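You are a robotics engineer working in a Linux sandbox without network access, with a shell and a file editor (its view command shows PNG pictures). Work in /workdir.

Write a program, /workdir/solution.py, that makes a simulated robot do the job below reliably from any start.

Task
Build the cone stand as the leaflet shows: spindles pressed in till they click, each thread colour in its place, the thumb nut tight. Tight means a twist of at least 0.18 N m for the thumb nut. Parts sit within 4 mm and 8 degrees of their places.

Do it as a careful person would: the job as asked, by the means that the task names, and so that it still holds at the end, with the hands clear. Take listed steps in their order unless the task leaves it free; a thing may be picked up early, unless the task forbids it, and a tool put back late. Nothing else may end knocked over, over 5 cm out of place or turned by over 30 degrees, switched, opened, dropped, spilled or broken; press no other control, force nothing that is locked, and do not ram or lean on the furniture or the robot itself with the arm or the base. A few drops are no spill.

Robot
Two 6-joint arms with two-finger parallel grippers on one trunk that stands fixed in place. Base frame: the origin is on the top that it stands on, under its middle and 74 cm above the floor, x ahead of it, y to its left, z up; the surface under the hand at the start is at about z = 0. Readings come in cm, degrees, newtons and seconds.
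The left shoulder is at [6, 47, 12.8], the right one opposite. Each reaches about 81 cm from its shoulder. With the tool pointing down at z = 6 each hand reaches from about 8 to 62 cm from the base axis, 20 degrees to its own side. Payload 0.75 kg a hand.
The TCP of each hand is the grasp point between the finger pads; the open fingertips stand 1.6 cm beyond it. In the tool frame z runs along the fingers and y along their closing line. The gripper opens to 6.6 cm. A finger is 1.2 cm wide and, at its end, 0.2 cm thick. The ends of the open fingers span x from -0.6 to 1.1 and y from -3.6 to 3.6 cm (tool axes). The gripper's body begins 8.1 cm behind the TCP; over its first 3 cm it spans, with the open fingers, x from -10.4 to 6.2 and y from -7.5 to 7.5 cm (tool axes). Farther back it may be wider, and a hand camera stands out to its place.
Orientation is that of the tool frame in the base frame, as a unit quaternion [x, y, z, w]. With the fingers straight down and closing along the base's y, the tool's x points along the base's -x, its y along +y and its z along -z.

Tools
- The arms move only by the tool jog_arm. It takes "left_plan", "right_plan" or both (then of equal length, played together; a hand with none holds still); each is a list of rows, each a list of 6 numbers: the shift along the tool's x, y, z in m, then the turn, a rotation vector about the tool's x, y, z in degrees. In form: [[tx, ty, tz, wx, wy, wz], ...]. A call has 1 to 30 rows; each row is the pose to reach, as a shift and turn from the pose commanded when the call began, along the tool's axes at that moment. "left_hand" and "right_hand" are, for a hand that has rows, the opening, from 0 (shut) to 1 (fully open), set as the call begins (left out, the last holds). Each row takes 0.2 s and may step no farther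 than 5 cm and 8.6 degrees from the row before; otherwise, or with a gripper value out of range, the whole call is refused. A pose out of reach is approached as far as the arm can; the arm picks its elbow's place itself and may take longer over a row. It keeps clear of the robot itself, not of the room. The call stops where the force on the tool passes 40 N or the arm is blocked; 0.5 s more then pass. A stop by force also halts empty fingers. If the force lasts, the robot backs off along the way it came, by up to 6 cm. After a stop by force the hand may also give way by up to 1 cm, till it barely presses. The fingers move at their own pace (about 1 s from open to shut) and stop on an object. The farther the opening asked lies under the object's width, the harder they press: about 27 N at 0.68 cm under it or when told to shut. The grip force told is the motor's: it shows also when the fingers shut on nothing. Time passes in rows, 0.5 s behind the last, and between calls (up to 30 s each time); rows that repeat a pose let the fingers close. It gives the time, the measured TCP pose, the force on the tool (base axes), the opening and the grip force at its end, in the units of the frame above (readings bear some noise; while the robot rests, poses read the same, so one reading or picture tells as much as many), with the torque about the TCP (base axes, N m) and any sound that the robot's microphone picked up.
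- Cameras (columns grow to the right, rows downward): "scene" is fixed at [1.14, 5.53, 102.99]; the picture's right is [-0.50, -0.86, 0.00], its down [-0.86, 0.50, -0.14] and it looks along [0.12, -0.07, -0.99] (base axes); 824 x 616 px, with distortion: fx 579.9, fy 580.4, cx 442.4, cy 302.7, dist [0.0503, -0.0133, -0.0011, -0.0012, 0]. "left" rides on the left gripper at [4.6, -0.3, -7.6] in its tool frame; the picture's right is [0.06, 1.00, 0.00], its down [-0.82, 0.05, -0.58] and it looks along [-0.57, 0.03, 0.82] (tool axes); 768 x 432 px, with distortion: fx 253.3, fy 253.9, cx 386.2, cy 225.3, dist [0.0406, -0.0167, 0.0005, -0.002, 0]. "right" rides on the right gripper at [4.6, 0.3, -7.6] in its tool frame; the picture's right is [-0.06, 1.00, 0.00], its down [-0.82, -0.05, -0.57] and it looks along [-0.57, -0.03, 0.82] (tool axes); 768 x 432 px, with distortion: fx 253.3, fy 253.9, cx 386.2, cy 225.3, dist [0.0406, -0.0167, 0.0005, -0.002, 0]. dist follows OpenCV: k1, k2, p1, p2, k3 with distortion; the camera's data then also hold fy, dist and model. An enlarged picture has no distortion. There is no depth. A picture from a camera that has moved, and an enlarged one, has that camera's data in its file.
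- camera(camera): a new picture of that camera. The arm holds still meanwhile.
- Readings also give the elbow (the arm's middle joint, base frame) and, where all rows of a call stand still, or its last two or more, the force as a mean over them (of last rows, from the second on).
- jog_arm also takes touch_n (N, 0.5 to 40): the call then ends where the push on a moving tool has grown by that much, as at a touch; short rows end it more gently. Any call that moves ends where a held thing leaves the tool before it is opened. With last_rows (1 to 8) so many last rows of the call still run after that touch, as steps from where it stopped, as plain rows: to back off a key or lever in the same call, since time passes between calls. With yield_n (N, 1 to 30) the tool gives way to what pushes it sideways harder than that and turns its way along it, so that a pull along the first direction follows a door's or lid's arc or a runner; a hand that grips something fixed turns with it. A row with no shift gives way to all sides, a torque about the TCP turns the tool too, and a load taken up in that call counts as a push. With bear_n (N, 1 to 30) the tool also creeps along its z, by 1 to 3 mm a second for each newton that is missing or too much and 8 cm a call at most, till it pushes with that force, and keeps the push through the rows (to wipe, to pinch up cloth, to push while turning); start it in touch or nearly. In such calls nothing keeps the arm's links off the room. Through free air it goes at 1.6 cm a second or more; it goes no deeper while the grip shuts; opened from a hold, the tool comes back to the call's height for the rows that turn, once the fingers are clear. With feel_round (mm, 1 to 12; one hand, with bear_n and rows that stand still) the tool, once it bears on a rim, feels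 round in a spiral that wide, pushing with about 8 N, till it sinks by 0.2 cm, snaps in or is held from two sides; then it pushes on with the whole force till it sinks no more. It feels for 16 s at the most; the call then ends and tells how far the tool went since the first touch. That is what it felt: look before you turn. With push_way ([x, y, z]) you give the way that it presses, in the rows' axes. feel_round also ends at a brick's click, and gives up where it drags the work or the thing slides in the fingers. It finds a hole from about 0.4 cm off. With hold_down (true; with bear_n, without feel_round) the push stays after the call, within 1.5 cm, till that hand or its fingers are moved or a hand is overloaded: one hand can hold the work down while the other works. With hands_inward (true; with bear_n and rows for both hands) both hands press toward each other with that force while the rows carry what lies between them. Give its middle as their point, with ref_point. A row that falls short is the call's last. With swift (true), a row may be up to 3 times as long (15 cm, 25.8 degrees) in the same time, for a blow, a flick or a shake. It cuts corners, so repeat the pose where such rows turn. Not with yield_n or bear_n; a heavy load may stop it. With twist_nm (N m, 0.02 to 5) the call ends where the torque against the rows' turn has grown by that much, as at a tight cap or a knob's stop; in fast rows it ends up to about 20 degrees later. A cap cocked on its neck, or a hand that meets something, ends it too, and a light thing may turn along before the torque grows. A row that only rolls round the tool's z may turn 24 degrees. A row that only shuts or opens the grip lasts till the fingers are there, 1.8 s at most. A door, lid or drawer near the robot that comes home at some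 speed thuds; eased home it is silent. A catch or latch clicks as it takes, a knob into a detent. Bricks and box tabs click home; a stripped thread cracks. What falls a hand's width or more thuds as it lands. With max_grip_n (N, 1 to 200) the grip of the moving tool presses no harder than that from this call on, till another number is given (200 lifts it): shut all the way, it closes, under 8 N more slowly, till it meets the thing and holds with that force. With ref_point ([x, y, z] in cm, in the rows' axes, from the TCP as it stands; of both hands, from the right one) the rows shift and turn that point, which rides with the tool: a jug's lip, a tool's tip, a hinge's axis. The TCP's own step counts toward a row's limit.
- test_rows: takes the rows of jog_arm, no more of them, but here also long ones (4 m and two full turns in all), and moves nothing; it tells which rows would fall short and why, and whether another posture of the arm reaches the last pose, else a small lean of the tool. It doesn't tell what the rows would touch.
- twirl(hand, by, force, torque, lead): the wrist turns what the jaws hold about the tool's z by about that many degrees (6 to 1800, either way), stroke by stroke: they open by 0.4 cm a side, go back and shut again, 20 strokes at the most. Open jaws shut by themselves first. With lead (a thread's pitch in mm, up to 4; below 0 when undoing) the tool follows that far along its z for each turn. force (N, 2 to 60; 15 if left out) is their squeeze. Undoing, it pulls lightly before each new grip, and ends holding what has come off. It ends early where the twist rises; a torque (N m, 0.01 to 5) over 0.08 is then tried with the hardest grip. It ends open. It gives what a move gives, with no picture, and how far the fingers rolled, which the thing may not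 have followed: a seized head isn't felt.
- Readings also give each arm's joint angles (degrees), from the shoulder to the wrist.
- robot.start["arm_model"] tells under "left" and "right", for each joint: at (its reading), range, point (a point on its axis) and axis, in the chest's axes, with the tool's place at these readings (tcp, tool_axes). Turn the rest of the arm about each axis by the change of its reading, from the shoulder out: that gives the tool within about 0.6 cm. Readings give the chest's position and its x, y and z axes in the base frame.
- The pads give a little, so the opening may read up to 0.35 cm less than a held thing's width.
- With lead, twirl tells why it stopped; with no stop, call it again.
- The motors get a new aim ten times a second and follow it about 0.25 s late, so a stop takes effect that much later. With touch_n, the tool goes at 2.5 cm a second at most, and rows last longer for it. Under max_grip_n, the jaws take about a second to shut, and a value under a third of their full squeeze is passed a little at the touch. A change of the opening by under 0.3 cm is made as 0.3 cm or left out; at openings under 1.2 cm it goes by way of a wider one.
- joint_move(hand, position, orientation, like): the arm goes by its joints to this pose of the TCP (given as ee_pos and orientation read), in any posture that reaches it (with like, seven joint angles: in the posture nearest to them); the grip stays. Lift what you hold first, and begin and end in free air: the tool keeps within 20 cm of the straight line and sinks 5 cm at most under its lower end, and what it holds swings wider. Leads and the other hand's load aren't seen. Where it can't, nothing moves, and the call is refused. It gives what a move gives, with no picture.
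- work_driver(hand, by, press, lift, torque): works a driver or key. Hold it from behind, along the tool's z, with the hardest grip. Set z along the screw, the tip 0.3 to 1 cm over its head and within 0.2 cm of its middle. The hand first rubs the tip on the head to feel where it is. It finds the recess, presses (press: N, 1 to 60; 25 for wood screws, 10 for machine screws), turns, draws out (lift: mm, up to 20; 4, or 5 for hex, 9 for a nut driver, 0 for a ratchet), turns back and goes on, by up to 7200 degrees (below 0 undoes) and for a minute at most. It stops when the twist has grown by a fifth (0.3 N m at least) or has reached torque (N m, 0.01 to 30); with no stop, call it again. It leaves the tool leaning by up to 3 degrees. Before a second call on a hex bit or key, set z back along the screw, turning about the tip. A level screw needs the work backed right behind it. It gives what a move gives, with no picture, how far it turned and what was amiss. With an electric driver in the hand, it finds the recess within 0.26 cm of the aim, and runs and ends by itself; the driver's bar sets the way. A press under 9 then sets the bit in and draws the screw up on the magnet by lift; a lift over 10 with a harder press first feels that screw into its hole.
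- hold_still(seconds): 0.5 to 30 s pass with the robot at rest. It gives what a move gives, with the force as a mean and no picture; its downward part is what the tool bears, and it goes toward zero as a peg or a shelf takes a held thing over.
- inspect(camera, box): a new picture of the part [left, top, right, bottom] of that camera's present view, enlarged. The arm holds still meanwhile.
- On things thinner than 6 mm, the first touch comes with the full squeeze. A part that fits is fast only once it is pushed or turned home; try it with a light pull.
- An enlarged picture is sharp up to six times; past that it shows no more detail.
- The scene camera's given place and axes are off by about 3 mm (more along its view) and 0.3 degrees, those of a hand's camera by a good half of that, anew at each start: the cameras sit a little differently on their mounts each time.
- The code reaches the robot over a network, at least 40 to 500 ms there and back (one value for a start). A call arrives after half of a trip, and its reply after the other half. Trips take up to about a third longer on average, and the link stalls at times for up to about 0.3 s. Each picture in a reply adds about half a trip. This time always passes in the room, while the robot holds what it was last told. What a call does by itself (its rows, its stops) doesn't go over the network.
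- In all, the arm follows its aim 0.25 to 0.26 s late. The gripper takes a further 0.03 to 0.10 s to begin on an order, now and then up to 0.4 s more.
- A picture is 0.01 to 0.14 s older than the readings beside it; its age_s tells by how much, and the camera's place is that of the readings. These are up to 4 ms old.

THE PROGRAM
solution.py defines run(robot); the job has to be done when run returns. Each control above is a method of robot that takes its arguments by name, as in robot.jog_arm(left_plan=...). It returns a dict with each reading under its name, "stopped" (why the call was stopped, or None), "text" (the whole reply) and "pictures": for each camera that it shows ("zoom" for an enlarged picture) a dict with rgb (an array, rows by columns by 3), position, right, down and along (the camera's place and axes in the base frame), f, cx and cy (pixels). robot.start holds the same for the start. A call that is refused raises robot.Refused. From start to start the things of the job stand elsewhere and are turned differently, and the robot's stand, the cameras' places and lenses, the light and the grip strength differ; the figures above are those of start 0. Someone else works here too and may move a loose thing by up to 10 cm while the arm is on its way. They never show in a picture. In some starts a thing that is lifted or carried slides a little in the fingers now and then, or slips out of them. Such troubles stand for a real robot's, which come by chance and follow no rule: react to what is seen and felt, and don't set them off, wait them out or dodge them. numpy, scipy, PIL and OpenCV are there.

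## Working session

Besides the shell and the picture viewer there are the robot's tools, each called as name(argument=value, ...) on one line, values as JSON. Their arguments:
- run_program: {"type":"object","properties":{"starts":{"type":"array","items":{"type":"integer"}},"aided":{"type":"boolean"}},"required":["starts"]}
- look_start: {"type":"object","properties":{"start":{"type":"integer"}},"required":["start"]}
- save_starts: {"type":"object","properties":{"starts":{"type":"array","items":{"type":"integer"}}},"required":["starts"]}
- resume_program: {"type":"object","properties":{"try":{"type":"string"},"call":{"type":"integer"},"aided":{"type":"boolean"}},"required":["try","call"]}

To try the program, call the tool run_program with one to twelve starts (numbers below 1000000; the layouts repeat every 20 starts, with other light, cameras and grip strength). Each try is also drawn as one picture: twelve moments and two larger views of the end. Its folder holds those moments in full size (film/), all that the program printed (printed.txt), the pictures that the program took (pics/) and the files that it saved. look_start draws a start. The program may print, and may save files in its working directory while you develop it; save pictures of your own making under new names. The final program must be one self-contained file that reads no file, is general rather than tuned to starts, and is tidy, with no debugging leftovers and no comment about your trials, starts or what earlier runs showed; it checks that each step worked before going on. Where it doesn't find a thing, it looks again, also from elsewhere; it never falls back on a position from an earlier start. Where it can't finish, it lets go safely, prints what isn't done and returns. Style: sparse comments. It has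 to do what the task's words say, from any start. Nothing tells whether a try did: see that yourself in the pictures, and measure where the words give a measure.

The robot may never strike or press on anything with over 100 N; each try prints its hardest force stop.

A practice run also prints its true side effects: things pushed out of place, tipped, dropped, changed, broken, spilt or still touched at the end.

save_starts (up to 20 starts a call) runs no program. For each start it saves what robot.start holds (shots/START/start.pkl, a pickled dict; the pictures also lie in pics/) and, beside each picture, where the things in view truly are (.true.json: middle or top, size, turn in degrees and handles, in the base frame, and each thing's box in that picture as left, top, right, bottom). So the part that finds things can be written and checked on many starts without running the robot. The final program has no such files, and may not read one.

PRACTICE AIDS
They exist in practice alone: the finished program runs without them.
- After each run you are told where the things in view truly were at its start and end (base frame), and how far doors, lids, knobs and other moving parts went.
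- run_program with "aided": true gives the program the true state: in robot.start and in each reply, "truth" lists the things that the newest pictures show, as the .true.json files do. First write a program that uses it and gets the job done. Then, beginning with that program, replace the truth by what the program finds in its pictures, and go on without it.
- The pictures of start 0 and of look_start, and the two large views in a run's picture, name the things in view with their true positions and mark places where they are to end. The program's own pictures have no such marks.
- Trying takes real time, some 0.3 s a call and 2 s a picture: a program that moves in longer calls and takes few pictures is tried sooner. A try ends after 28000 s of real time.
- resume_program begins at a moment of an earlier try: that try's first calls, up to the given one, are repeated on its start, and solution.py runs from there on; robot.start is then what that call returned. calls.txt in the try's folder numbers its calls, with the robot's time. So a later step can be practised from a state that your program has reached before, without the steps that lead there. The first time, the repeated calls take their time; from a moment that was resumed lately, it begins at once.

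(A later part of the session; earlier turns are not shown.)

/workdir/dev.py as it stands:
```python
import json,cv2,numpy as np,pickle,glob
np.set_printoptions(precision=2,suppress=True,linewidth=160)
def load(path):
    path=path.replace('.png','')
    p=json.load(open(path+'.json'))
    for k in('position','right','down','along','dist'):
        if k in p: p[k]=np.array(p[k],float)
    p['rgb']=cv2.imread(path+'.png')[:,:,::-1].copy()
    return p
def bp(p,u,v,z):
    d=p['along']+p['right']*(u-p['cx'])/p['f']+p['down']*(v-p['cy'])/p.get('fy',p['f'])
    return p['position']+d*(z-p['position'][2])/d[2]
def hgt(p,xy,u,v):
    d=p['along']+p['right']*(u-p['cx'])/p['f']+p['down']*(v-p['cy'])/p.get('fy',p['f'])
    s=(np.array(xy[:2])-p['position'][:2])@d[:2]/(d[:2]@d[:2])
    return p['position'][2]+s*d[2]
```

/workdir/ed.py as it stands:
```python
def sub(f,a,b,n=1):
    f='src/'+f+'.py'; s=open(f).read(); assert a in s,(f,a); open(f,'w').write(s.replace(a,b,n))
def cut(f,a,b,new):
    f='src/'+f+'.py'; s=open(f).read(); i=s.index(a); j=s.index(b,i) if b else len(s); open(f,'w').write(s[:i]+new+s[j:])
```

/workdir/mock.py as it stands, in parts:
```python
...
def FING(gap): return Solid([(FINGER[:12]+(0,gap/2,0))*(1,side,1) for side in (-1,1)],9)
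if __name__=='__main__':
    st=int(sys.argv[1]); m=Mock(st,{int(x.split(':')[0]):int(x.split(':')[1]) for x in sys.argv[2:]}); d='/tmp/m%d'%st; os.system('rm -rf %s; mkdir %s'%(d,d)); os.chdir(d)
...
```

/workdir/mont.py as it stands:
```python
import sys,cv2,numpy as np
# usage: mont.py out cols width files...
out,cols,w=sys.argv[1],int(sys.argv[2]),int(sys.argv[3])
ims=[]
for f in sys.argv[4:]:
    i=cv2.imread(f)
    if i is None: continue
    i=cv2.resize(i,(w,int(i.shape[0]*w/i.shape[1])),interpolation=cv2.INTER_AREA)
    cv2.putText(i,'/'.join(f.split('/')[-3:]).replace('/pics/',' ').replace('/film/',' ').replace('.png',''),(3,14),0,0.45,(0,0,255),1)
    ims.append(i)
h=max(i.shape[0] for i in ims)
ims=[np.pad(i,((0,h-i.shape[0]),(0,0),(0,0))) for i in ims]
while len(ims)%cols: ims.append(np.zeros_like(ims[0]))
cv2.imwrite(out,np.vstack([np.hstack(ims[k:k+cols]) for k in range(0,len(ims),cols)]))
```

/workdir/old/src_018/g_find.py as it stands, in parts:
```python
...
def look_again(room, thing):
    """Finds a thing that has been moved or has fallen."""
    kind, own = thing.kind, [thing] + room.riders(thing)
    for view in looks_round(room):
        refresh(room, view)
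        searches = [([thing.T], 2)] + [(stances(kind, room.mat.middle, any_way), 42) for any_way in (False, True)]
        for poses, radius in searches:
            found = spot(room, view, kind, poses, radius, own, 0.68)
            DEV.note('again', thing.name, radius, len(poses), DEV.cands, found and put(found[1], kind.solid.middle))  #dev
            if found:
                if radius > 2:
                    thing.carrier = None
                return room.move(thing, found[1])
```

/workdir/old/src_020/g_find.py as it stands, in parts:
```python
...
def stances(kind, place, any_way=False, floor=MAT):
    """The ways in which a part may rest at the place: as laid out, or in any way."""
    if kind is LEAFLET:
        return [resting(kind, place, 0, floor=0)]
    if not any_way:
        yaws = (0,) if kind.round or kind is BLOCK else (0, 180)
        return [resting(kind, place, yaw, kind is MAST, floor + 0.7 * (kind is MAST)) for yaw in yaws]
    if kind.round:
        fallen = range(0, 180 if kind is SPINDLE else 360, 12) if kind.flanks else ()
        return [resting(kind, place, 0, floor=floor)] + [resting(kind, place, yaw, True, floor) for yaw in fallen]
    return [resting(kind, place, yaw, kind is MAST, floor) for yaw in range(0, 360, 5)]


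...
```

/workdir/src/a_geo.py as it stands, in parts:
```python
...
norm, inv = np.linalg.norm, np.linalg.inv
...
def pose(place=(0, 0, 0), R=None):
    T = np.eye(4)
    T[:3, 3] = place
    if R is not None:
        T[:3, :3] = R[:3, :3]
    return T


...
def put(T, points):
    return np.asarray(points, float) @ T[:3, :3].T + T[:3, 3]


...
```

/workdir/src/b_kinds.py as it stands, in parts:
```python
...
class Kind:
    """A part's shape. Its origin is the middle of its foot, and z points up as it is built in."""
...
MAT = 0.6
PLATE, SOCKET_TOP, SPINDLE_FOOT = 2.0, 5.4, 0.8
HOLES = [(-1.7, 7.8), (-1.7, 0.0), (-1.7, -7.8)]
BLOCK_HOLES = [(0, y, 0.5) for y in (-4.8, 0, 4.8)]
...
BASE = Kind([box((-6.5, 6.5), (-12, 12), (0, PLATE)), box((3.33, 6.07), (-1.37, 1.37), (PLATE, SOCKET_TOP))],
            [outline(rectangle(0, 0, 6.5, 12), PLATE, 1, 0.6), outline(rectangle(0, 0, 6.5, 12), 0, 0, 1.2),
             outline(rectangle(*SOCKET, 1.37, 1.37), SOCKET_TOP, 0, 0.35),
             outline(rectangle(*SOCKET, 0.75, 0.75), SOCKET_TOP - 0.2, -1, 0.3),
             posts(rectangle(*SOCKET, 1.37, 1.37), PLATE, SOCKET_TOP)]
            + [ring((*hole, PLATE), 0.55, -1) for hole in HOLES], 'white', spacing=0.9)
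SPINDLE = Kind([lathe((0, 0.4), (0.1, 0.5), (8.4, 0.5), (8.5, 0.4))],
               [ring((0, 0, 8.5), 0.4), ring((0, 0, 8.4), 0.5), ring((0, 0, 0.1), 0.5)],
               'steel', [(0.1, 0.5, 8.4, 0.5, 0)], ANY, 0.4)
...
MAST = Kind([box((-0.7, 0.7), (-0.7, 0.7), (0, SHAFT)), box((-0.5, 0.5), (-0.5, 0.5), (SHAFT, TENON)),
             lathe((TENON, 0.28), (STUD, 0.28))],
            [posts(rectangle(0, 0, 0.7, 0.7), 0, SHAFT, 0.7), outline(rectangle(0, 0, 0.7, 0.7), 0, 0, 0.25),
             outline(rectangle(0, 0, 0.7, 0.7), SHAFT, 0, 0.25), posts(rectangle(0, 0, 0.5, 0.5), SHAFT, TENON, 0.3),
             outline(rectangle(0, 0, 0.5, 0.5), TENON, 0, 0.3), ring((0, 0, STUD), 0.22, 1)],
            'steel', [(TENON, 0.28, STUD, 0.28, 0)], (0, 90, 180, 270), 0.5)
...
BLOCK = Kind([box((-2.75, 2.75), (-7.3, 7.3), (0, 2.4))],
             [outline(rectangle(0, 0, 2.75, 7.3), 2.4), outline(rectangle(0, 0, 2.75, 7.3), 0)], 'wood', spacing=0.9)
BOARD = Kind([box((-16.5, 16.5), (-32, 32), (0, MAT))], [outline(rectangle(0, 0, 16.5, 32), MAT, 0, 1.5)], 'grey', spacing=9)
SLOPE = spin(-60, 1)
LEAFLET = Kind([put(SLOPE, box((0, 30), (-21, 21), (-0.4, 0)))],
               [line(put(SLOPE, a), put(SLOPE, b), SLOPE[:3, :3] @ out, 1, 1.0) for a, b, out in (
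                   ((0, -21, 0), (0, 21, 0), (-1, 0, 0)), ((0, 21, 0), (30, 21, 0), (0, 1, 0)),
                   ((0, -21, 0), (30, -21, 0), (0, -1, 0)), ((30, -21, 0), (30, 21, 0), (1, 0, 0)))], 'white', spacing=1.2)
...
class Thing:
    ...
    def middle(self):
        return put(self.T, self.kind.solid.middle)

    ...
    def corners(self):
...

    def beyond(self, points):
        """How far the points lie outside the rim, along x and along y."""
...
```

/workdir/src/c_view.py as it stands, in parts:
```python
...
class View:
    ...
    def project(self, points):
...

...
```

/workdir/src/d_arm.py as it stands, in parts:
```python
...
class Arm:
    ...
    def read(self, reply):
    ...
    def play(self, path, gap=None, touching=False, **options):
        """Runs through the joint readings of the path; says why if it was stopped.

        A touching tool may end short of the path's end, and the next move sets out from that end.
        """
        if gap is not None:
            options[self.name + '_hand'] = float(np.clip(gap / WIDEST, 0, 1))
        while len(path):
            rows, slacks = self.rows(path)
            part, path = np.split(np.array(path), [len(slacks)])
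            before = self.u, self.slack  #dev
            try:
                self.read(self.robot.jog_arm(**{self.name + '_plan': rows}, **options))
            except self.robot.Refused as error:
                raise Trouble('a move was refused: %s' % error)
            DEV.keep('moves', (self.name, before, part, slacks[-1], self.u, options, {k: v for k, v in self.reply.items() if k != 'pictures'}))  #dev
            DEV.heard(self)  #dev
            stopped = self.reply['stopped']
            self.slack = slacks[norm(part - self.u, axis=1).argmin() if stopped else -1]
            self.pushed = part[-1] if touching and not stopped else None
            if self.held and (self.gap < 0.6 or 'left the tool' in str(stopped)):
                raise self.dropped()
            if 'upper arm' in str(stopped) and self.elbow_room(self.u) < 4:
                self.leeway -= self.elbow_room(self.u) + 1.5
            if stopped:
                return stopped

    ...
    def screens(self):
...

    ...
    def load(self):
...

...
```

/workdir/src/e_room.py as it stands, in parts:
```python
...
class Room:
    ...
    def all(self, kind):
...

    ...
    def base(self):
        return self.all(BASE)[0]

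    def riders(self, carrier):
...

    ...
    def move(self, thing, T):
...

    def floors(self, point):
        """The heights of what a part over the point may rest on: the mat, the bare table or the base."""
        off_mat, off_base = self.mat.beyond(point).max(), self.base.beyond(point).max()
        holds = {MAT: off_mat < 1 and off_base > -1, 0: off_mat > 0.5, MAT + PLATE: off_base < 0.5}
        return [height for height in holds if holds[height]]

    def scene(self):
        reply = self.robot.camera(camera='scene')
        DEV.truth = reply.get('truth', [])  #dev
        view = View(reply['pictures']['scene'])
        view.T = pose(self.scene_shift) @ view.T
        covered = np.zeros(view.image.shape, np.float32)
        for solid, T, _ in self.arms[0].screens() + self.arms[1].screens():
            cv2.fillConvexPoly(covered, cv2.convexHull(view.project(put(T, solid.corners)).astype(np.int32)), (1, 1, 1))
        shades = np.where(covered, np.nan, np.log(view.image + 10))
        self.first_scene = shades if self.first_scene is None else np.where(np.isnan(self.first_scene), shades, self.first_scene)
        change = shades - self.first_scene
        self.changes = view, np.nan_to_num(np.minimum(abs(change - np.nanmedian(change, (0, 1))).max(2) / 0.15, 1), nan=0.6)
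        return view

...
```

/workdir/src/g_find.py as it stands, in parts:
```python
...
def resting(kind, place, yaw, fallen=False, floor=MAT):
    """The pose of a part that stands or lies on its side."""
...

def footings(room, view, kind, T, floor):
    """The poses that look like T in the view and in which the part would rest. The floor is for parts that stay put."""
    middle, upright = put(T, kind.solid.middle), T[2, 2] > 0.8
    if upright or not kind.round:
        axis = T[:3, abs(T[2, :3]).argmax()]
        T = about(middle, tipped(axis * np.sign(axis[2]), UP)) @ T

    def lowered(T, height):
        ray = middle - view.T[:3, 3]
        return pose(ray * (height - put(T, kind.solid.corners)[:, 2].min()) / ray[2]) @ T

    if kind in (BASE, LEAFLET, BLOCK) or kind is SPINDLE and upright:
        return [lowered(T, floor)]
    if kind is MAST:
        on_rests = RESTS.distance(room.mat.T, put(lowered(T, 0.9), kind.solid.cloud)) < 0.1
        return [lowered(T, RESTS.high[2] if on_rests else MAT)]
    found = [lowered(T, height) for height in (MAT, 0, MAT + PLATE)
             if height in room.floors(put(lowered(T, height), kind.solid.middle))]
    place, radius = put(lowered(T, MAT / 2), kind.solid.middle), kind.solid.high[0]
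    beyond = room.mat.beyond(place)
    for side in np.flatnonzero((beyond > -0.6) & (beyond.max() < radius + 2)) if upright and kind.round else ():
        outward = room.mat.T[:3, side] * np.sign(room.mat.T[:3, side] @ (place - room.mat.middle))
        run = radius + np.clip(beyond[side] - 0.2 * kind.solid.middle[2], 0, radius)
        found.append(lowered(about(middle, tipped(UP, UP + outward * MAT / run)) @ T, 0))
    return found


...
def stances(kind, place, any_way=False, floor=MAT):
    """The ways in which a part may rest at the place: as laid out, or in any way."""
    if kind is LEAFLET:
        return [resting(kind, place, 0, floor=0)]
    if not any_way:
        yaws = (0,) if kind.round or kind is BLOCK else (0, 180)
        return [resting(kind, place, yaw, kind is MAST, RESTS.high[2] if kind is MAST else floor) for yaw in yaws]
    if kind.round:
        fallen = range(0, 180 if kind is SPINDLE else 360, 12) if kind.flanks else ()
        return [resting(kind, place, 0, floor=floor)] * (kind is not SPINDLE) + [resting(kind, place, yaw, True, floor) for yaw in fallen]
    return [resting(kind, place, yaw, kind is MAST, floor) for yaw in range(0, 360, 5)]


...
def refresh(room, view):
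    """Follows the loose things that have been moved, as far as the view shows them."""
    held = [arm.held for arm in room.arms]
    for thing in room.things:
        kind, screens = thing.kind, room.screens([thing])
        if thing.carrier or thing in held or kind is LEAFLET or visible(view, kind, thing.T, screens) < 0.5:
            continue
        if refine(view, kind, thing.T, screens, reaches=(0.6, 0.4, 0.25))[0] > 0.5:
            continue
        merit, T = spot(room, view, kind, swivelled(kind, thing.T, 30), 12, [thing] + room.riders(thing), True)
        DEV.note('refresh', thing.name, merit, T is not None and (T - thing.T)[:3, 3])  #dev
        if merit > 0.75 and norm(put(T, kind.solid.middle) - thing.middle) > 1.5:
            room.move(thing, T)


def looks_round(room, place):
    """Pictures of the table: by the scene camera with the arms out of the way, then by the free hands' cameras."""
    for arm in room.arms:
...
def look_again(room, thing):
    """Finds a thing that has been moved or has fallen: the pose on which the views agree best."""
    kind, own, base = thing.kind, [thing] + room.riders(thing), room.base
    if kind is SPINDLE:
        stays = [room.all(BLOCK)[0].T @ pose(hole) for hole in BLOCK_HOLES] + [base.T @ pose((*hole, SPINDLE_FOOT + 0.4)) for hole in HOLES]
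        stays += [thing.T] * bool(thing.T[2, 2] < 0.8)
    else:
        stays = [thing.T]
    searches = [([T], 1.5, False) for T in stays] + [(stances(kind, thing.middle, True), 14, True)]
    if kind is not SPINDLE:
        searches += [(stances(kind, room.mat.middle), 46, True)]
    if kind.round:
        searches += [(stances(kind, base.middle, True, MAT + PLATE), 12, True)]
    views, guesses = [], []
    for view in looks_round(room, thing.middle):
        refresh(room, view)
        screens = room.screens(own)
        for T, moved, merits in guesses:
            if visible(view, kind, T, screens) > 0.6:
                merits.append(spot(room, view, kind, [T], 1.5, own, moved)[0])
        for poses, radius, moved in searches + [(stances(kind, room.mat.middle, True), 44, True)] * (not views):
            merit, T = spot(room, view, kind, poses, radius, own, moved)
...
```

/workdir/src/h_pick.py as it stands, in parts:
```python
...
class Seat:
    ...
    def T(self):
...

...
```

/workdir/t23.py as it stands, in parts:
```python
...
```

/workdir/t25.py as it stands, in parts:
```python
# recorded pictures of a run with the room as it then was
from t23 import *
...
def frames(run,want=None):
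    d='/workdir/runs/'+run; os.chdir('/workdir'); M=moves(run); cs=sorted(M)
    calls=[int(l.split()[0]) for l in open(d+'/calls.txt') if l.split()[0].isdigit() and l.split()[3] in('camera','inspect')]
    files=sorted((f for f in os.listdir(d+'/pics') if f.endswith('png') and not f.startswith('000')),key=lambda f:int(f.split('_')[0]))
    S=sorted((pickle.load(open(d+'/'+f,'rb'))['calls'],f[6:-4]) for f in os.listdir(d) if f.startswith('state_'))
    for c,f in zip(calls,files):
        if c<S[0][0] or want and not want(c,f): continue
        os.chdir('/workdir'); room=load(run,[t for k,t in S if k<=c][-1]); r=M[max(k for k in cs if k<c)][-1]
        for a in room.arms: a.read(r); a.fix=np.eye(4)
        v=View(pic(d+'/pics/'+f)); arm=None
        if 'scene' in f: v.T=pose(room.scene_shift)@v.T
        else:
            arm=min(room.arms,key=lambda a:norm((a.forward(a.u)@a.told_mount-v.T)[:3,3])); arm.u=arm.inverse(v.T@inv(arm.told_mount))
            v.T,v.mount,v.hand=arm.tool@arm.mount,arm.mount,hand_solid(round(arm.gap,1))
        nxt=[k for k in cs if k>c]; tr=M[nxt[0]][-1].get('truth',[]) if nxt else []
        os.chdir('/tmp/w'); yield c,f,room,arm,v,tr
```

```bash
cd /workdir && cat > t36.py <<'EOF'
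# replays look_again on recorded pictures: t36.py RUN... ; only the first loss after each drop
from t25 import *
import time
def cases(run):
    L=open('/workdir/runs/%s/notes.txt'%run).read().split('\n'); out=[]
    for i,l in enumerate(L):
        if l.startswith('STATE lost'):
            c=int(l.split()[1][4:]); j=next((j for j in range(i,len(L)) if L[j].startswith('REFOUND')),None)
            if j is None: continue
            n=sum(x.startswith('rating') for x in L[i:j]); name=L[j][8:L[j].index('[')].strip()
            dropped=any(x.startswith('DROPPED') or 'left the tool' in x for x in L[max(i-9,0):i])
            out.append((c,n,name,dropped,L[j],[x for x in L[j+1:j+4] if 'TRUE refound' in x]))
    return out
def replay(run,c,n,name):
    os.chdir('/workdir'); room=load(run,'lost%d'%c); room.first_scene=pickle.load(open('runs/%s/state_ready.pkl'%run,'rb'))['first']
    cand=[t for t in room.things if t.name==name and not t.carrier]
    thing=cand[0] if len(cand)==1 else None
    if thing is None:
        prev=[f for f in os.listdir('runs/'+run) if f=='state_ready.pkl']; r0=load(run,'ready')
        thing=max(cand,key=lambda t:norm(t.T-r0.things[room.things.index(t)].T))
    def looks(room_,place):
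        k=0
        for cc,f,r,arm,v,tr in frames(run,lambda cc,f:cc>c):
            for a,b in zip(room.arms,r.arms): a.u,a.gap,a.fix=b.u,b.gap,b.fix
            if arm is None:
                class R:
                    @staticmethod
                    def camera(camera): return {'pictures':{'scene':pic('/workdir/runs/%s/pics/%s'%(run,f))}}
                room.robot=R; v=room.scene()
            k+=1; looks.k=k; yield v
            if k==n: return
    lib.looks_round=looks; lib.look_again(room,thing); return room,thing,looks.k
if __name__=='__main__':
    only=os.environ.get('ONLY')
    for run in sys.argv[1:]:
        for c,n,name,dropped,old,tr in cases(run):
            if (only and only not in name) or not (dropped or os.environ.get('ALL')) or (os.environ.get('CALL') and int(os.environ['CALL'])!=c): continue
            open('/tmp/w/notes.txt','a').write('==== %s %d\n'%(run,c)); t0=time.time(); room,thing,k=replay(run,c,n,name)
            P=[(np.array(eval(x[x.index('['):x.index(']')+1])),x[x.index(']')+1:]) for x in tr]
            P=[p for p in P if all(norm(p[0]-o.middle)>1 for o in room.things if o is not thing and o.kind is thing.kind)]
            print(run[-3:],c,name,'views %d/%d'%(k,n),thing.middle.round(1),'%.2f'%thing.T[2,2],'| true',*[(p[0].tolist(),p[1][:10]) for p in P],'ERR %.1f'%min([norm(p[0]-thing.middle) for p in P],default=-1),'%.0fs'%(time.time()-t0),flush=True)
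EOF
mkdir -p /tmp/w; rm -f /tmp/w/notes.txt; (python3 t36.py 022_start{102,105,106,108,109,111} > /tmp/a1 2>&1 &  python3 t36.py 022_start{113,114,115,116,117,118} > /tmp/a2 2>&1; wait); cat /tmp/a1 /tmp/a2 | cut -c1-170
```

```text
102 29 spindle views 4/4 [11.9 25.6  5.5] 1.00 | true ([13.8, 23.8, 7.4], ' 112. 0 [3') ERR 3.3 19s
102 148 foam pad views 1/1 [31.  26.   1.1] 1.00 | true ([31.2, 25.6, 1.1], ' 76. 0 [0.') ERR 0.5 0s
102 201 cone holder views 2/2 [  9.9 -15.5   2.8] 1.00 | true ([10.2, -16.0, 2.9], ' -53. 0 [0') ERR 0.6 23s
102 265 yellow cone views 1/1 [ 33.2 -23.4   5.3] 1.00 | true ([27.7, -18.5, 5.4], ' -89. 0 [0') ([33.0, -23.6, 5.4], ' -89. 0 [0') ([27.8, -33.7, 5.4], ' -79. 0 [0') ERR
105 33 spindle views 9/9 [12.9 20.1  5.3] 1.00 | true ([14.3, 30.1, 3.6], ' 180. 90 [') ERR 10.2 29s
106 31 spindle views 6/6 [16.5 18.6  5.5] 1.00 | true ([16.8, 19.3, 7.4], ' 75. 0 [3.') ERR 2.1 24s
106 497 thumb nut views 3/3 [41.9 14.2  0.7] 1.00 | true ([41.4, 14.6, 1.3], ' -62. 50 [') ERR 0.8 31s
108 30 spindle views 2/2 [16.1 19.3  5.4] 1.00 | true ([15.6, 18.6, 7.4], ' 102. 0 [3') ERR 2.2 11s
108 171 mast views 1/1 [37.6 -1.3  1.9] 0.00 | true ([37.5, -1.6, 2.0], ' 46. 90 [1') ERR 0.3 1s
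109 53 spindle views 4/4 [14.6 16.7  5.4] 1.00 | true ([14.6, 25.4, 5.4], ' 80. 0 [1.') ERR 8.7 17s
109 101 foam pad views 2/2 [26.5 19.9  1.1] 1.00 | true ([26.8, 20.0, 1.1], ' -60. 0 [0') ERR 0.3 3s
109 183 cone holder views 1/1 [ 12.2 -24.8   2.2] -0.13 | true ([12.0, -23.8, 2.9], ' 170. 0 [0') ERR 1.2 3s
109 252 yellow cone views 2/2 [ 36.  -24.6   5.5] 1.00 | true ([24.9, -21.9, 5.4], ' -76. 0 [0') ([36.1, -24.4, 5.4], ' -172. 0 [') ([38.0, -32.2, 5.4], ' 158. 0 [0') ERR
109 267 yellow cone views 3/3 [ 41.6 -14.2   2.9] -0.11 | true ([24.9, -21.9, 5.4], ' -76. 0 [0') ([42.1, -14.2, 2.5], ' -70. 97 [') ([38.0, -32.2, 5.4], ' 158. 0 [0') ER
109 399 thumb nut views 1/1 [39.4 14.9  1.4] 1.00 | true ([39.7, 15.0, 1.4], ' -23. 0 [0') ERR 0.4 0s
111 53 spindle views 2/2 [13.5 25.8  5.7] 1.00 | true ([14.0, 26.7, 5.4], ' 82. 0 [1.') ERR 1.1 10s
111 137 foam pad views 1/2 [22.6 15.8  1.1] 1.00 | true ([22.7, 16.2, 1.1], ' 162. 0 [0') ERR 0.5 0s
111 186 cone holder views 2/2 [ 27.1 -35.2   1.5] -0.15 | true ([26.8, -34.9, 1.6], ' 165. 101 ') ERR 0.4 14s
111 256 mast views 6/6 [35.2 -2.   1.9] -0.00 | true ([35.9, -1.7, 1.9], ' -16. 92 [') ERR 0.7 70s
113 52 spindle views 2/2 [14.2 25.5  5.5] 1.00 | true ([14.7, 25.4, 5.4], ' 73. 0 [1.') ERR 0.6 11s
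113 92 foam pad views 1/2 [24.3 13.7  1. ] 1.00 | true ([24.6, 13.8, 1.1], ' -96. 0 [0') ERR 0.3 0s
113 138 cone holder views 4/4 [ 13.7 -20.1   2.8] 1.00 | true ([14.3, -19.9, 2.9], ' 88. 0 [0.') ([5.9, -26.4, 2.5], ' 162. 10 [') ERR 0.6 30s
113 186 yellow cone views 2/2 [ 32.4 -24.3   5.5] 1.00 | true ([24.2, -20.7, 5.4], ' -90. 0 [0') ([32.7, -24.0, 5.4], ' -110. 0 [') ([28.7, -33.2, 5.4], ' -171. 0 [') ERR
113 237 mast views 2/2 [37.  -1.9  2. ] -0.00 | true ([37.3, -1.9, 2.0], ' 33. 90 [1') ERR 0.3 40s
113 338 thumb nut views 1/1 [33.3 17.6  1.4] 1.00 | true ([33.7, 17.6, 1.4], ' 18. 0 [0.') ERR 0.4 0s
114 48 spindle views 4/4 [17.3 30.7  5.5] 1.00 | true ([18.0, 30.9, 5.4], ' 89. 0 [1.') ERR 0.7 15s
114 94 foam pad views 1/2 [31.2 30.1  1.1] 1.00 | true ([31.7, 30.1, 1.1], ' -78. 0 [0') ERR 0.5 0s
114 154 cone holder views 1/1 [ 19.2 -16.3   2.8] 1.00 | true ([19.5, -16.2, 2.9], ' -177. 0 [') ERR 0.4 0s
114 196 yellow cone views 2/2 [ 42.7 -14.4   5.6] 1.00 | true ([29.0, -14.8, 5.4], ' -88. 0 [0') ([42.9, -14.6, 5.4], ' 118. 0 [0') ([38.7, -29.4, 5.2], ' -169. 11 ') ERR
114 275 guide bar views 1/1 [15.9  3.2  1.2] 1.00 | true ([16.3, 3.2, 1.2], ' 92. 0 [0.') ERR 0.4 0s
116 43 spindle views 4/4 [16.5 23.4  5.5] 1.00 | true ([15.9, 21.8, 7.4], ' 96. 0 [3.') ERR 2.6 15s
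116 498 thumb nut views 1/1 [36.1 12.4  1.3] 1.00 | true ([36.3, 12.3, 1.4], ' -3. 180 [') ERR 0.2 2s
117 40 spindle views 3/4 [27.7 27.9  1.1] -0.00 | true ([27.8, 27.3, 1.1], ' 110. 90 [') ERR 0.6 20s
117 117 foam pad views 1/1 [31.7 20.2  1.1] 1.00 | true ([31.5, 20.0, 1.1], ' 3. 0 [0.6') ERR 0.2 2s
117 173 cone holder views 3/3 [ 18.  -11.8   2.8] 1.00 | true ([17.7, -12.0, 2.9], ' 31. 0 [0.') ERR 0.4 23s
117 263 yellow cone views 1/1 [ 41.7 -18.5   5.3] 1.00 | true ([30.8, -14.8, 5.4], ' 56. 0 [0.') ([41.3, -18.7, 5.4], ' 0. 0 [0.6') ([33.2, -28.5, 5.4], ' 16. 0 [0.') ERR
117 348 guide bar views 1/1 [19.  11.8  1.2] 1.00 | true ([18.8, 11.6, 1.2], ' -69. 0 [0') ERR 0.3 3s
118 56 spindle views 9/9 [53.7 14.8  0.5] 0.00 | true ([16.7, 18.8, 7.4], ' 113. 0 [3') ERR 37.8 34s
118 187 mast views 9/9 [35.7  1.1  2. ] 0.00 | true ([37.7, -1.9, 2.0], ' 18. 90 [1') ERR 3.6 108s
118 259 guide bar views 1/1 [11.4 -1.8  1.2] 1.00 | true ([11.7, -2.0, 1.2], ' 91. 0 [0.') ERR 0.3 0s
```

```bash
cd /workdir && python3 - <<'EOF'
from ed import *
cut('e_room','    def floors(self, point):','    def scene(self):','''    def floors(self, point):
        """The heights of what a part over the point may rest on: the mat, the bare table, the base or the block."""
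        off_mat = self.mat.beyond(point).max()
        off_tops = {TOPS[thing.kind]: thing.beyond(point).max() for thing in self.things if thing.kind in TOPS}
        holds = {MAT: off_mat < 1 and min(off_tops.values()) > -1, 0: off_mat > 0.5}
        return [height for height in holds if holds[height]] + [height for height in off_tops if off_tops[height] < 0.5]

''')
sub('b_kinds','''BOARD = Kind(''','''TOPS = {BASE: MAT + PLATE, BLOCK: MAT + 2.4}
BOARD = Kind(''')
sub('g_find','''    if kind in (BASE, LEAFLET, BLOCK) or kind is SPINDLE and upright:
        return [lowered(T, floor)]''','''    if kind in (BASE, LEAFLET, BLOCK):
        return [lowered(T, floor)]
    if kind is SPINDLE and upright:
        foot = lowered(T, floor)[:3, 3]
        holes = [hole[:3, 3] for hole in spindle_holes(room)]
        rests = holes + [np.r_[foot[:2], height] for height in room.floors(foot)]
        return [lowered(T, floor)] * any(norm(foot - rest) < 1.1 for rest in rests)''')
sub('g_find','''for height in (MAT, 0, MAT + PLATE)''','''for height in (MAT, 0, *TOPS.values())''')
sub('g_find','''def footings(''','''def spindle_holes(room):
    return ([room.all(BLOCK)[0].T @ pose(hole) for hole in BLOCK_HOLES]
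            + [room.base.T @ pose((*hole, SPINDLE_FOOT + 0.4)) for hole in HOLES])


def footings(''')
sub('g_find','''        return [resting(kind, place, 0, floor=floor)] * (kind is not SPINDLE) + [resting''','''        return [resting(kind, place, 0, floor=floor)] + [resting''')
cut('g_find','''    kind, own, base = thing.kind''','''    views, guesses = [], []''','''    kind, own = thing.kind, [thing] + room.riders(thing)
    searches = [([T], 1.5, False) for T in [thing.T] + (spindle_holes(room) if kind is SPINDLE else [])]
    searches += [(stances(kind, thing.middle, True), 14, True), (stances(kind, room.mat.middle), 46, True)]
    if kind.round:
        searches += [(stances(kind, room.all(support)[0].middle, True, top), 11, True) for support, top in TOPS.items()]
''')
sub('g_find','''        room.move(thing, T)

''','''        room.move(thing, T)

''') 
s=open('src/g_find.py').read()
i=s.rindex('        room.move(thing, T)\n'); s=s[:i]+'        room.move(thing, T)\n        thing.carrier = None\n\n\n'; open('src/g_find.py','w').write(s)
EOF
tail -36 src/g_find.py; rm -f /tmp/w/notes.txt; (ONLY=spindle python3 t36.py 022_start{102,105,106,108,109,111} > /tmp/a1 2>&1 &  ONLY=spindle python3 t36.py 022_start{113,114,115,116,117,118} > /tmp/a2 2>&1; wait); cat /tmp/a1 /tmp/a2 | cut -c1-170
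```

```text
            yield from overview(room, arm, [place])
            room.park(arm)


def look_again(room, thing):
    """Finds a thing that has been moved or has fallen: the pose on which the views agree best."""
    kind, own = thing.kind, [thing] + room.riders(thing)
    searches = [([T], 1.5, False) for T in [thing.T] + (spindle_holes(room) if kind is SPINDLE else [])]
    searches += [(stances(kind, thing.middle, True), 14, True), (stances(kind, room.mat.middle), 46, True)]
    if kind.round:
        searches += [(stances(kind, room.all(support)[0].middle, True, top), 11, True) for support, top in TOPS.items()]
    views, guesses = [], []
    for view in looks_round(room, thing.middle):
        refresh(room, view)
        screens = room.screens(own)
        for T, moved, merits in guesses:
            if visible(view, kind, T, screens) > 0.6:
                merits.append(spot(room, view, kind, [T], 1.5, own, moved)[0])
        for poses, radius, moved in searches + [(stances(kind, room.mat.middle, True), 44, True)] * (not views):
            merit, T = spot(room, view, kind, poses, radius, own, moved)
            if merit: DEV.note('again', thing.name, radius, len(poses), DEV.cands, merit, put(T, kind.solid.middle), T[:3, 2], room.novelty(put(T, kind.solid.cloud[::5])))  #dev
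            if merit > 0.55:
                guesses.append((T, moved, [merit] + [spot(room, other, kind, [T], 1.5, own, moved)[0] for other, hiding in views
                                                     if visible(other, kind, T, hiding) > 0.6]))
            if merit > 0.85:
                break
        views.append((view, screens))
        rating, T = likeliest([((sum(merits) + max(merits) + 0.4) / (len(merits) + 2), T) for T, _, merits in guesses])
        DEV.note('rating', rating, rating and put(T, kind.solid.middle))  #dev
        if rating > 0.7:
            break
    if rating > 0.52 and (kind is not BASE or norm((T - thing.T)[:2]) > 1.5):
        room.move(thing, T)
        thing.carrier = None


102 29 spindle views 2/4 [13.7 24.3  7.2] 1.00 | true ([13.8, 23.8, 7.4], ' 112. 0 [3') ERR 0.6 14s
105 33 spindle views 6/9 [13.7 30.   3.5] 0.00 | true ([14.3, 30.1, 3.6], ' 180. 90 [') ERR 0.6 26s
106 31 spindle views 3/6 [16.8 19.   7.2] 1.00 | true ([16.8, 19.3, 7.4], ' 75. 0 [3.') ERR 0.4 20s
108 30 spindle views 1/2 [15.7 18.9  7.2] 1.00 | true ([15.6, 18.6, 7.4], ' 102. 0 [3') ERR 0.4 4s
109 53 spindle views 4/4 [14.6 25.   4.8] 1.00 | true ([14.6, 25.4, 5.4], ' 80. 0 [1.') ERR 0.7 22s
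111 53 spindle views 2/2 [13.5 25.8  5.7] 1.00 | true ([14.0, 26.7, 5.4], ' 82. 0 [1.') ERR 1.1 14s
113 52 spindle views 2/2 [14.2 25.5  5.5] 1.00 | true ([14.7, 25.4, 5.4], ' 73. 0 [1.') ERR 0.6 13s
114 48 spindle views 4/4 [17.3 30.7  5.5] 1.00 | true ([18.0, 30.9, 5.4], ' 89. 0 [1.') ERR 0.7 19s
116 43 spindle views 4/4 [15.8 21.9  7.2] 1.00 | true ([15.9, 21.8, 7.4], ' 96. 0 [3.') ERR 0.2 20s
117 40 spindle views 3/4 [27.7 27.9  1.1] -0.00 | true ([27.8, 27.3, 1.1], ' 110. 90 [') ERR 0.6 22s
118 56 spindle views 9/9 [53.7 14.8  0.5] 0.00 | true ([16.7, 18.8, 7.4], ' 113. 0 [3') ERR 37.8 43s
```

```bash
cd /workdir && python3 - <<'EOF'
from ed import *
cut('g_find','''        holes = [hole[:3, 3] for hole''','''    if kind is MAST:''','''        rests = [hole[:3, 3] for hole in spindle_holes(room)] + [np.r_[foot[:2], height] for height in room.floors(foot)]
        return [lowered(T, rest[2]) for rest in rests if norm((foot - rest) * (1, 1, 3)) < 2.5]
''')
EOF
rm -f /tmp/w/notes.txt; ONLY=spindle python3 t36.py 022_start118; sed -E 's/ +/ /g' /tmp/w/notes.txt | cut -c1-150 | head -70
```

```text
118 56 spindle views 9/9 [53.7 14.8  0.5] 0.00 | true ([16.7, 18.8, 7.4], ' 113. 0 [3') ERR 37.8 44s
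==== 022_start118 56
refresh spindle block 0.28 [-0.1 -0.06 0. ]
refresh spindle 0.52 [-7.6 5.03 -0.01]
again spindle 1.5 1 [0.46 0.3 0.28] 0.58 [16.1 14.02 4.85] [-0. 0. 1.] 0.28
again spindle 1.5 1 [0.58 0.45] 0.59 [15.62 14.67 5.64] [-0. 0. 1.] 0.27
again spindle 1.5 1 [0.48 0.29] 0.52 [13.07 18.75 5.64] [0. 0. 1.] 0.36
again spindle 1.5 1 [0.53 0.38 0.38] 0.53 [15.08 27.09 5.64] [0. 0. 1.] 0.06
again spindle 1.5 1 [0.44 0.41] 0.44 [23.42 6.9 6.85] [-0. -0. 1.] 0.22
again spindle 14 16 [0.75 0.65 0.57 0.56 0.53 0.53] 0.75 [53.67 14.83 0.5 ] [ 0.25 -0.97 0. ] 0.91
again spindle 46 1 [0.65 0.63 0.58 0.56 0.52 0.46] 0.65 [52.99 21.31 4.25] [ 0. -0. 1.] 0.71
again spindle 11 16 [0.65 0.59 0.57 0.54 0.47 0.4 ] 0.65 [18.68 9.27 3.1 ] [ 0.98 -0.2 0. ] 0.4
again spindle 11 16 [ 0.6 0.43 0.38 0.18 0.06 -0.04] 0.63 [11.78 19.48 3.5 ] [0.23 0.97 0. ] 0.48
again spindle 44 16 [0.65 0.64 0.64 0.59 0.56 0.53] 0.66 [55.1 18. 0.5] [ 0.19 -0.98 -0. ] 0.77
rating 0.63 [53.67 14.83 0.5 ]
refresh spindle 0.51 [-0.93 11.16 -0. ]
again spindle 1.5 1 [0.44 0.44 0.24] 0.44 [19.35 13.39 4.85] [-0. -0. 1.] 0.05
again spindle 1.5 1 [0.62 0.39] 0.62 [14.76 25.43 5.64] [-0. -0. 1.] 0.
again spindle 1.5 1 [0.14] 0.14 [23.97 -1.11 6.85] [0. 0. 1.] 0.3
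again spindle 1.5 1 [0.43 0.43] 0.43 [24.05 -9.11 6.04] [-0. 0. 1.] 0.14
again spindle 14 16 [0.42 0.42 0.32 0.28 0.21 0.16] 0.42 [24.71 20.68 4.85] [-0. -0. 1.] 0.6
again spindle 46 1 [0.49 0.48 0.46 0.42 0.4 0.34] 0.51 [17.49 25.94 4.85] [-0. -0. 1.] 0.6
again spindle 11 16 [ 0.41 0.32 0.29 0.27 0.13 -0.16] 0.41 [ 26.72 -13.87 6.85] [0. 0. 1.] 0.26
again spindle 11 16 [0.53 0.4 0.38 0.26 0.19 0.18] 0.53 [17.49 26.05 7.25] [-0. 0. 1.] 0.6
rating 0.63 [53.67 14.83 0.5 ]
refresh spindle 0.39 [ 9.11 5.1 -0. ]
again spindle 1.5 1 [0.4 0.24 0.24] 0.4 [17.43 16.61 4.85] [ 0. -0. 1.] 0.
again spindle 14 16 [0.45 0.45 0.4 0.38 0.35 0.28] 0.47 [34.37 1.52 1.1 ] [0.44 0.9 0. ] 0.6
again spindle 46 1 [0.62 0.57 0.55 0.38 0.37 0.32] 0.63 [44. -9.84 4.25] [0. 0. 1.] 0.6
again spindle 11 16 [0.48 0.38 0.31 0.27 0.25 0.19] 0.58 [34.88 1.74 1.1 ] [ 0.2 0.98 -0. ] 0.6
again spindle 11 16 [0.48 0.43 0.25 0.22 0.14 0.1 ] 0.48 [16.62 19.67 7.24] [-0. 0. 1.] 0.
rating 0.63 [53.67 14.83 0.5 ]
refresh spindle 0.45 [-2.02 3.55 -0.01]
again spindle 1.5 1 [0.51 0.5 ] 0.52 [17.35 15.26 4.85] [-0. -0. 1.] 0.02
again spindle 1.5 1 [0.8 0.38] 0.8 [14.21 17.1 5.64] [0. 0. 1.] 0.34
again spindle 1.5 1 [0.6 0.56] 0.6 [14.14 26.04 5.64] [-0. 0. 1.] 0.
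again spindle 1.5 1 [0.34 0.34] 0.34 [23.72 -0.8 6.85] [0. 0. 1.] 0.28
again spindle 1.5 1 [0.43 0.4 0.36] 0.43 [25.04 -9.18 6.85] [0. 0. 1.] 0.39
again spindle 14 16 [0.64 0.44 0.44 0.32 0.27 0.24] 0.64 [15.38 29.02 4.85] [0. 0. 1.] 0.6
again spindle 46 1 [0.64 0.44 0.43 0.43 0.41 0.2 ] 0.64 [15.44 29.04 4.85] [0. 0. 1.] 0.6
again spindle 11 16 [0.39 0.32 0.27 0.22 0.14 0.06] 0.39 [ 26.39 -13.45 6.85] [0. 0. 1.] 0.22
again spindle 11 16 [0.66 0.52 0.5 0.37 0.36 0.22] 0.66 [16.25 19.18 7.24] [-0. 0. 1.] 0.
rating 0.63 [53.67 14.83 0.5 ]
again spindle 1.5 1 [0.15] 0.15 [24.18 6.31 6.85] [0. 0. 1.] 0.24
again spindle 14 16 [0.35 0.29 0.27 0.25 0.24 0.13] 0.35 [35.25 7.04 1.1 ] [ 0.72 -0.7 0. ] 0.6
again spindle 46 1 [0.6 0.6 0.59 0.59 0.58 0.56] 0.61 [52.65 17.41 4.25] [0. 0. 1.] 0.93
again spindle 11 16 [0.51 0.45 0.44 0.42 0.2 0.05] 0.51 [32.24 10.62 3.09] [ 1. -0.1 -0. ] 0.6
again spindle 11 16 [0.43 0.29 0.25 0.24 0.23 0.16] 0.43 [27.07 14.84 1.1 ] [ 0.18 -0.98 0. ] 0.6
rating 0.63 [53.67 14.83 0.5 ]
refresh spindle 0.43 [ 4.26 13.6 -0. ]
again spindle 1.5 1 [0.55 0.47] 0.61 [16.5 17.64 4.86] [0. 0. 1.] 0.01
again spindle 1.5 1 [0.66] 0.75 [15.44 21.86 5.65] [-0. 0. 1.] 0.
again spindle 1.5 1 [0.58 0.47 0.41] 0.58 [14.3 26. 5.64] [-0. -0. 1.] 0.
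again spindle 1.5 1 [0.38 0.28 0.21 0.2 ] 0.38 [23.88 5.88 6.85] [-0. -0. 1.] 0.23
again spindle 14 16 [0.46 0.41 0.4 0.38 0.37 0.16] 0.47 [17.38 26.56 4.84] [-0. -0. 1.] 0.6
again spindle 46 1 [0.49 0.42 0.39 0.36 0.34 0.15] 0.49 [44.8 7.49 4.25] [ 0. -0. 1.] 0.91
again spindle 11 16 [0.51 0.4 0.38 0.35 0.34 0.31] 0.51 [35.97 6.04 1.1 ] [0.24 0.97 0. ] 0.6
again spindle 11 16 [0.5 0.44 0.43 0.43 0.43 0.41] 0.62 [12.54 35.93 0.5 ] [ 0.15 -0.99 0. ] 0.58
rating 0.63 [53.67 14.83 0.5 ]
again spindle 14 16 [0.19 0.19 0.18 0.11 0.08 0.02] 0.19 [5.4 1.02 0.5 ] [ 0.52 -0.86 -0. ] 0.06
again spindle 46 1 [0.59 0.51 0.5 0.5 0.45 0.45] 0.59 [ 44.96 -14.73 4.25] [ 0. -0. 1.] 0.6
again spindle 11 16 [0.5 0.47 0.44 0.4 0.13 0.12] 0.5 [36.08 -7.52 1.1 ] [ 0.36 -0.93 -0. ] 0.6
again spindle 11 16 [0.13] 0.13 [ 6.96 14.17 1.1 ] [ 0. -1. -0.] 0.05
rating 0.63 [53.67 14.83 0.5 ]
again spindle 1.5 1 [0.35 0.33] 0.35 [24.27 4.74 6.03] [ 0. -0. 1.] 0.25
again spindle 1.5 1 [0.26 0.25] 0.26 [23.97 -1.28 6.06] [-0. 0. 1.] 0.28
again spindle 1.5 1 [0.35 0.15] 0.35 [25.11 -9.59 6.05] [0. 0. 1.] 0.33
again spindle 14 16 [0.53 0.44 0.37 0.26 0.23 0.21] 0.54 [27.47 14.28 1.09] [ 1. -0. -0.] 0.52
again spindle 46 1 [0.4 0.26 0.21 0.2 0.14 0.06] 0.4 [-0.41 -5.22 4.25] [ 0. -0. 1.] 0.12
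again spindle 11 16 [0.4 0.25 0.24 0.23 0.19 0.14] 0.4 [25.57 9.54 3.1 ] [ 0.34 0.94 -0. ] 0.31
again spindle 11 16 [0.38 0.36 0.26 0.2 0.18 0.14] 0.38 [25.22 14.12 1.1 ] [0.54 0.84 0. ] 0.34
```

```bash
cd /workdir && grep "^found" runs/022_start118/notes.txt | cut -c1-100 | head -4; ls runs/022_start118/pics | grep scene.png | head; grep -n "scene" runs/022_start118/calls.txt | head -8; for r in runs/02[023]*; do grep -c "^found leaflet" $r/notes.txt; done | tr '\n' ' '
```

```text
found base 0.72 [26.78 -0.88  3.16] 0.27 [0.72 0.72 0.42]
found leaflet 0.91 [51.47 -3.13 13.01] 0.07 [0.91 0.59 0.51]
found red cone 0.81 [ 27.59 -22.58   5.35] 0.3 [0.71 0.42]
found guide bar 0.94 [12.86 -1.06  1.17] -179.74 [0.94 0.63 0.48]
000_scene.png
004_scene.png
008_scene.png
013_scene.png
016_scene.png
057_scene.png
074_scene.png
098_scene.png
111_scene.png
117_scene.png
1 1 1 1 1 1 0 1 3 2 2 1 1 1 1 1 1 1 1 1 0 1 1 1 1 1 1 1 1 1 1 1 1 1 1 1 
```

```bash
cd /workdir && grep -E "^found|^cal|^offsets|TROUBLE" runs/022_start118/notes.txt | sed -E 's/ +/ /g' | cut -c1-100 | head -42; python3 mont.py /tmp/x.jpg 2 820 runs/022_start118/pics/004_scene.png runs/022_start118/pics/074_scene.png
```

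```text
found base 0.72 [26.78 -0.88 3.16] 0.27 [0.72 0.72 0.42]
found leaflet 0.91 [51.47 -3.13 13.01] 0.07 [0.91 0.59 0.51]
found red cone 0.81 [ 27.59 -22.58 5.35] 0.3 [0.71 0.42]
found guide bar 0.94 [12.86 -1.06 1.17] -179.74 [0.94 0.63 0.48]
found foam pad 0.85 [40.23 30.67 1.01] 0. [0.85 0.84 0.5 ]
found foam pad 0.84 [31.37 32.97 0.84] -0. [0.84 0.5 0.45]
found cone holder 0.81 [ 21.35 -30.42 2.92] 0. [0.81 0.68 0.52]
found thumb nut 0.85 [36.13 18.56 1.34] 0. [0.85 0.57 0.53]
cal left 0 15 0.92 213 [1.08 1.64 0.5 ] [ 0.66 1.59 -2.37]
cal left 0 42 0.87 204 [-0.22 0.26 0.01] [-0.21 -0.18 -0.12]
cal left -50 25 0.83 205 [ 0.24 0.06 -0.19] [-0.16 -0.12 0.02]
cal left -25 15 0.86 202 [ 0.22 -0.08 0.09] [ 0.08 0.21 -0.19]
offsets left [ 1.07 -0.12 0.23 -1.89 0.86 3.73] [0.68 1.23 0.35]
cal right 0 15 0.87 207 [0.99 0.88 0.42] [-0.8 2.1 -0.85]
cal right -50 25 0.87 206 [-0.01 0.21 0.08] [-0.7 0.48 0.21]
cal right -25 15 0.81 189 [ 0.02 0.01 -0.06] [-0.03 0.28 0.05]
offsets right [-0. 1.05 -1.73 1.25 2.4 0.75] [1.17 0.57 0.08]
found mast 0.83 [37.37 -1.25 1.99] 0.12 [0.66 0.66 0.61]
found foam pad 0.97 [25.01 17.55 1.08] -0. [0.97 0.35 0.31]
found spindle block 0.93 [14.22 20.99 2.09] 0.29 [0.93 0.61 0.58]
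found cone holder 0.84 [ 3.74 -24.38 2.25] -0. [0.84 0.34 0.33]
found yellow cone 0.81 [ 37.45 -20.8 5.5 ] -0.02 [0.81]
found blue cone 0.86 [ 29.91 -32.28 5.44] -0. [0.86 0.33]
found cone holder 0.8 [-3.78 -9.06 2.27] 0.01 [0.16]
TROUBLE Lost('the spindle is not where it was') call 56
TROUBLE Lost('the spindle is not where it was') call 87
TROUBLE Lost('the spindle is not where it was') call 101
TROUBLE Lost('the spindle is not where it was') call 128
TROUBLE Lost('the spindle is not where it was') call 168
TROUBLE Lost('the mast is not where it was') call 187
TROUBLE Lost('the guide bar is not where it was') call 259
TROUBLE Trouble('the fingers slid off the thumb nut') call 452
```

View /tmp/x.jpg

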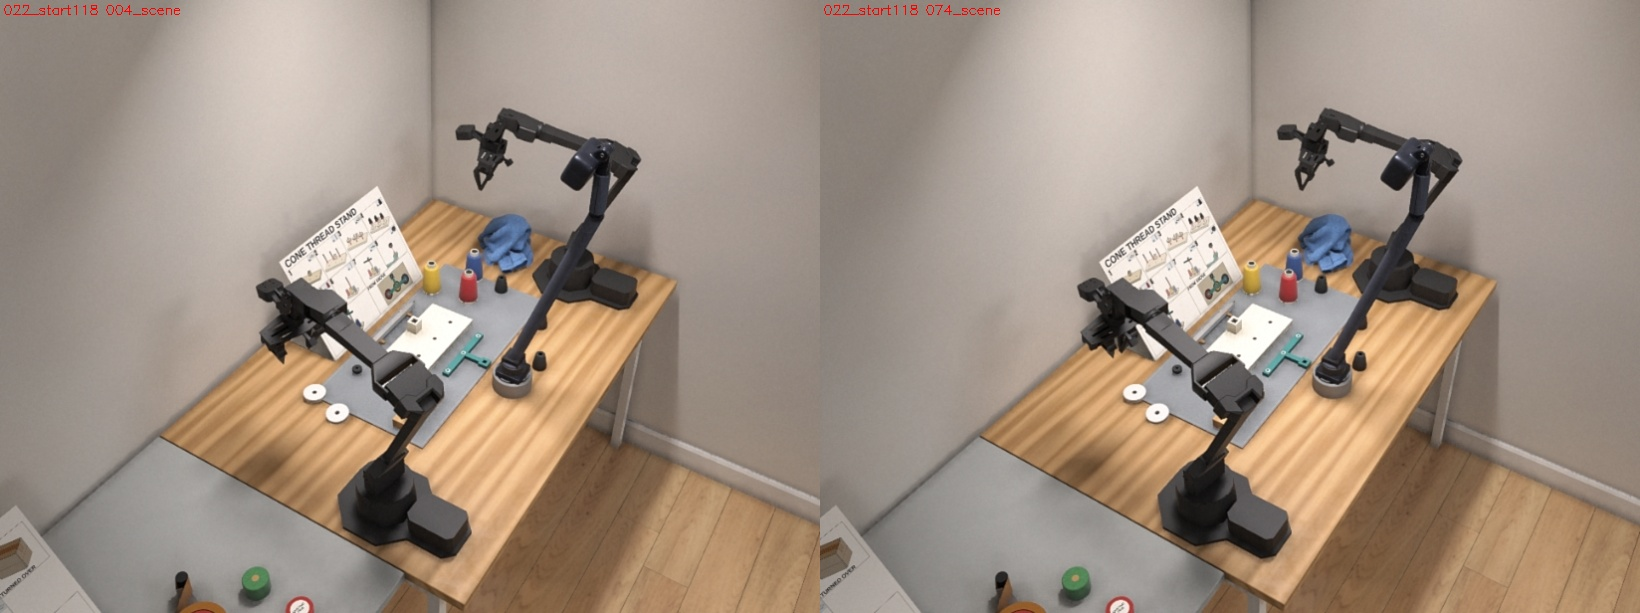

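```bash
cd /workdir && cat > t37.py <<'EOF'
from t25 import *
out=[]
for run,c0 in (('022_start118',56),('022_start108',30),('022_start113',52),('022_start117',40)):
    for c,f,room,arm,v,tr in frames(run,lambda c,f:c>c0 and 'scene' in f):
        im=v.rgb[:,:,::-1].copy(); im=cv2.resize(im,None,fx=2,fy=2); P=[]
        for solid,T,_ in room.arms[0].screens()+room.arms[1].screens():
            pcs=[solid.corners[((solid.corners@pl[:,:3].T+pl[:,3]).max(1)<.01)] for pl in solid.planes]
            for pc in pcs:
                h=cv2.convexHull((2*v.project(put(T,pc))).astype(np.int32)); cv2.polylines(im,[h],True,(0,255,0)); P.append(h.reshape(-1,2))
        P=np.vstack(P); lo=np.maximum(P.min(0)-40,0); hi=P.max(0)+40
        cv2.imwrite('/tmp/c%s.jpg'%run[-3:],im[lo[1]:hi[1],lo[0]:hi[0]]); break
EOF
python3 t37.py; python3 mont.py /tmp/x.jpg 2 800 /tmp/c118.jpg /tmp/c108.jpg /tmp/c113.jpg /tmp/c117.jpg
```

```text
(no output)
```

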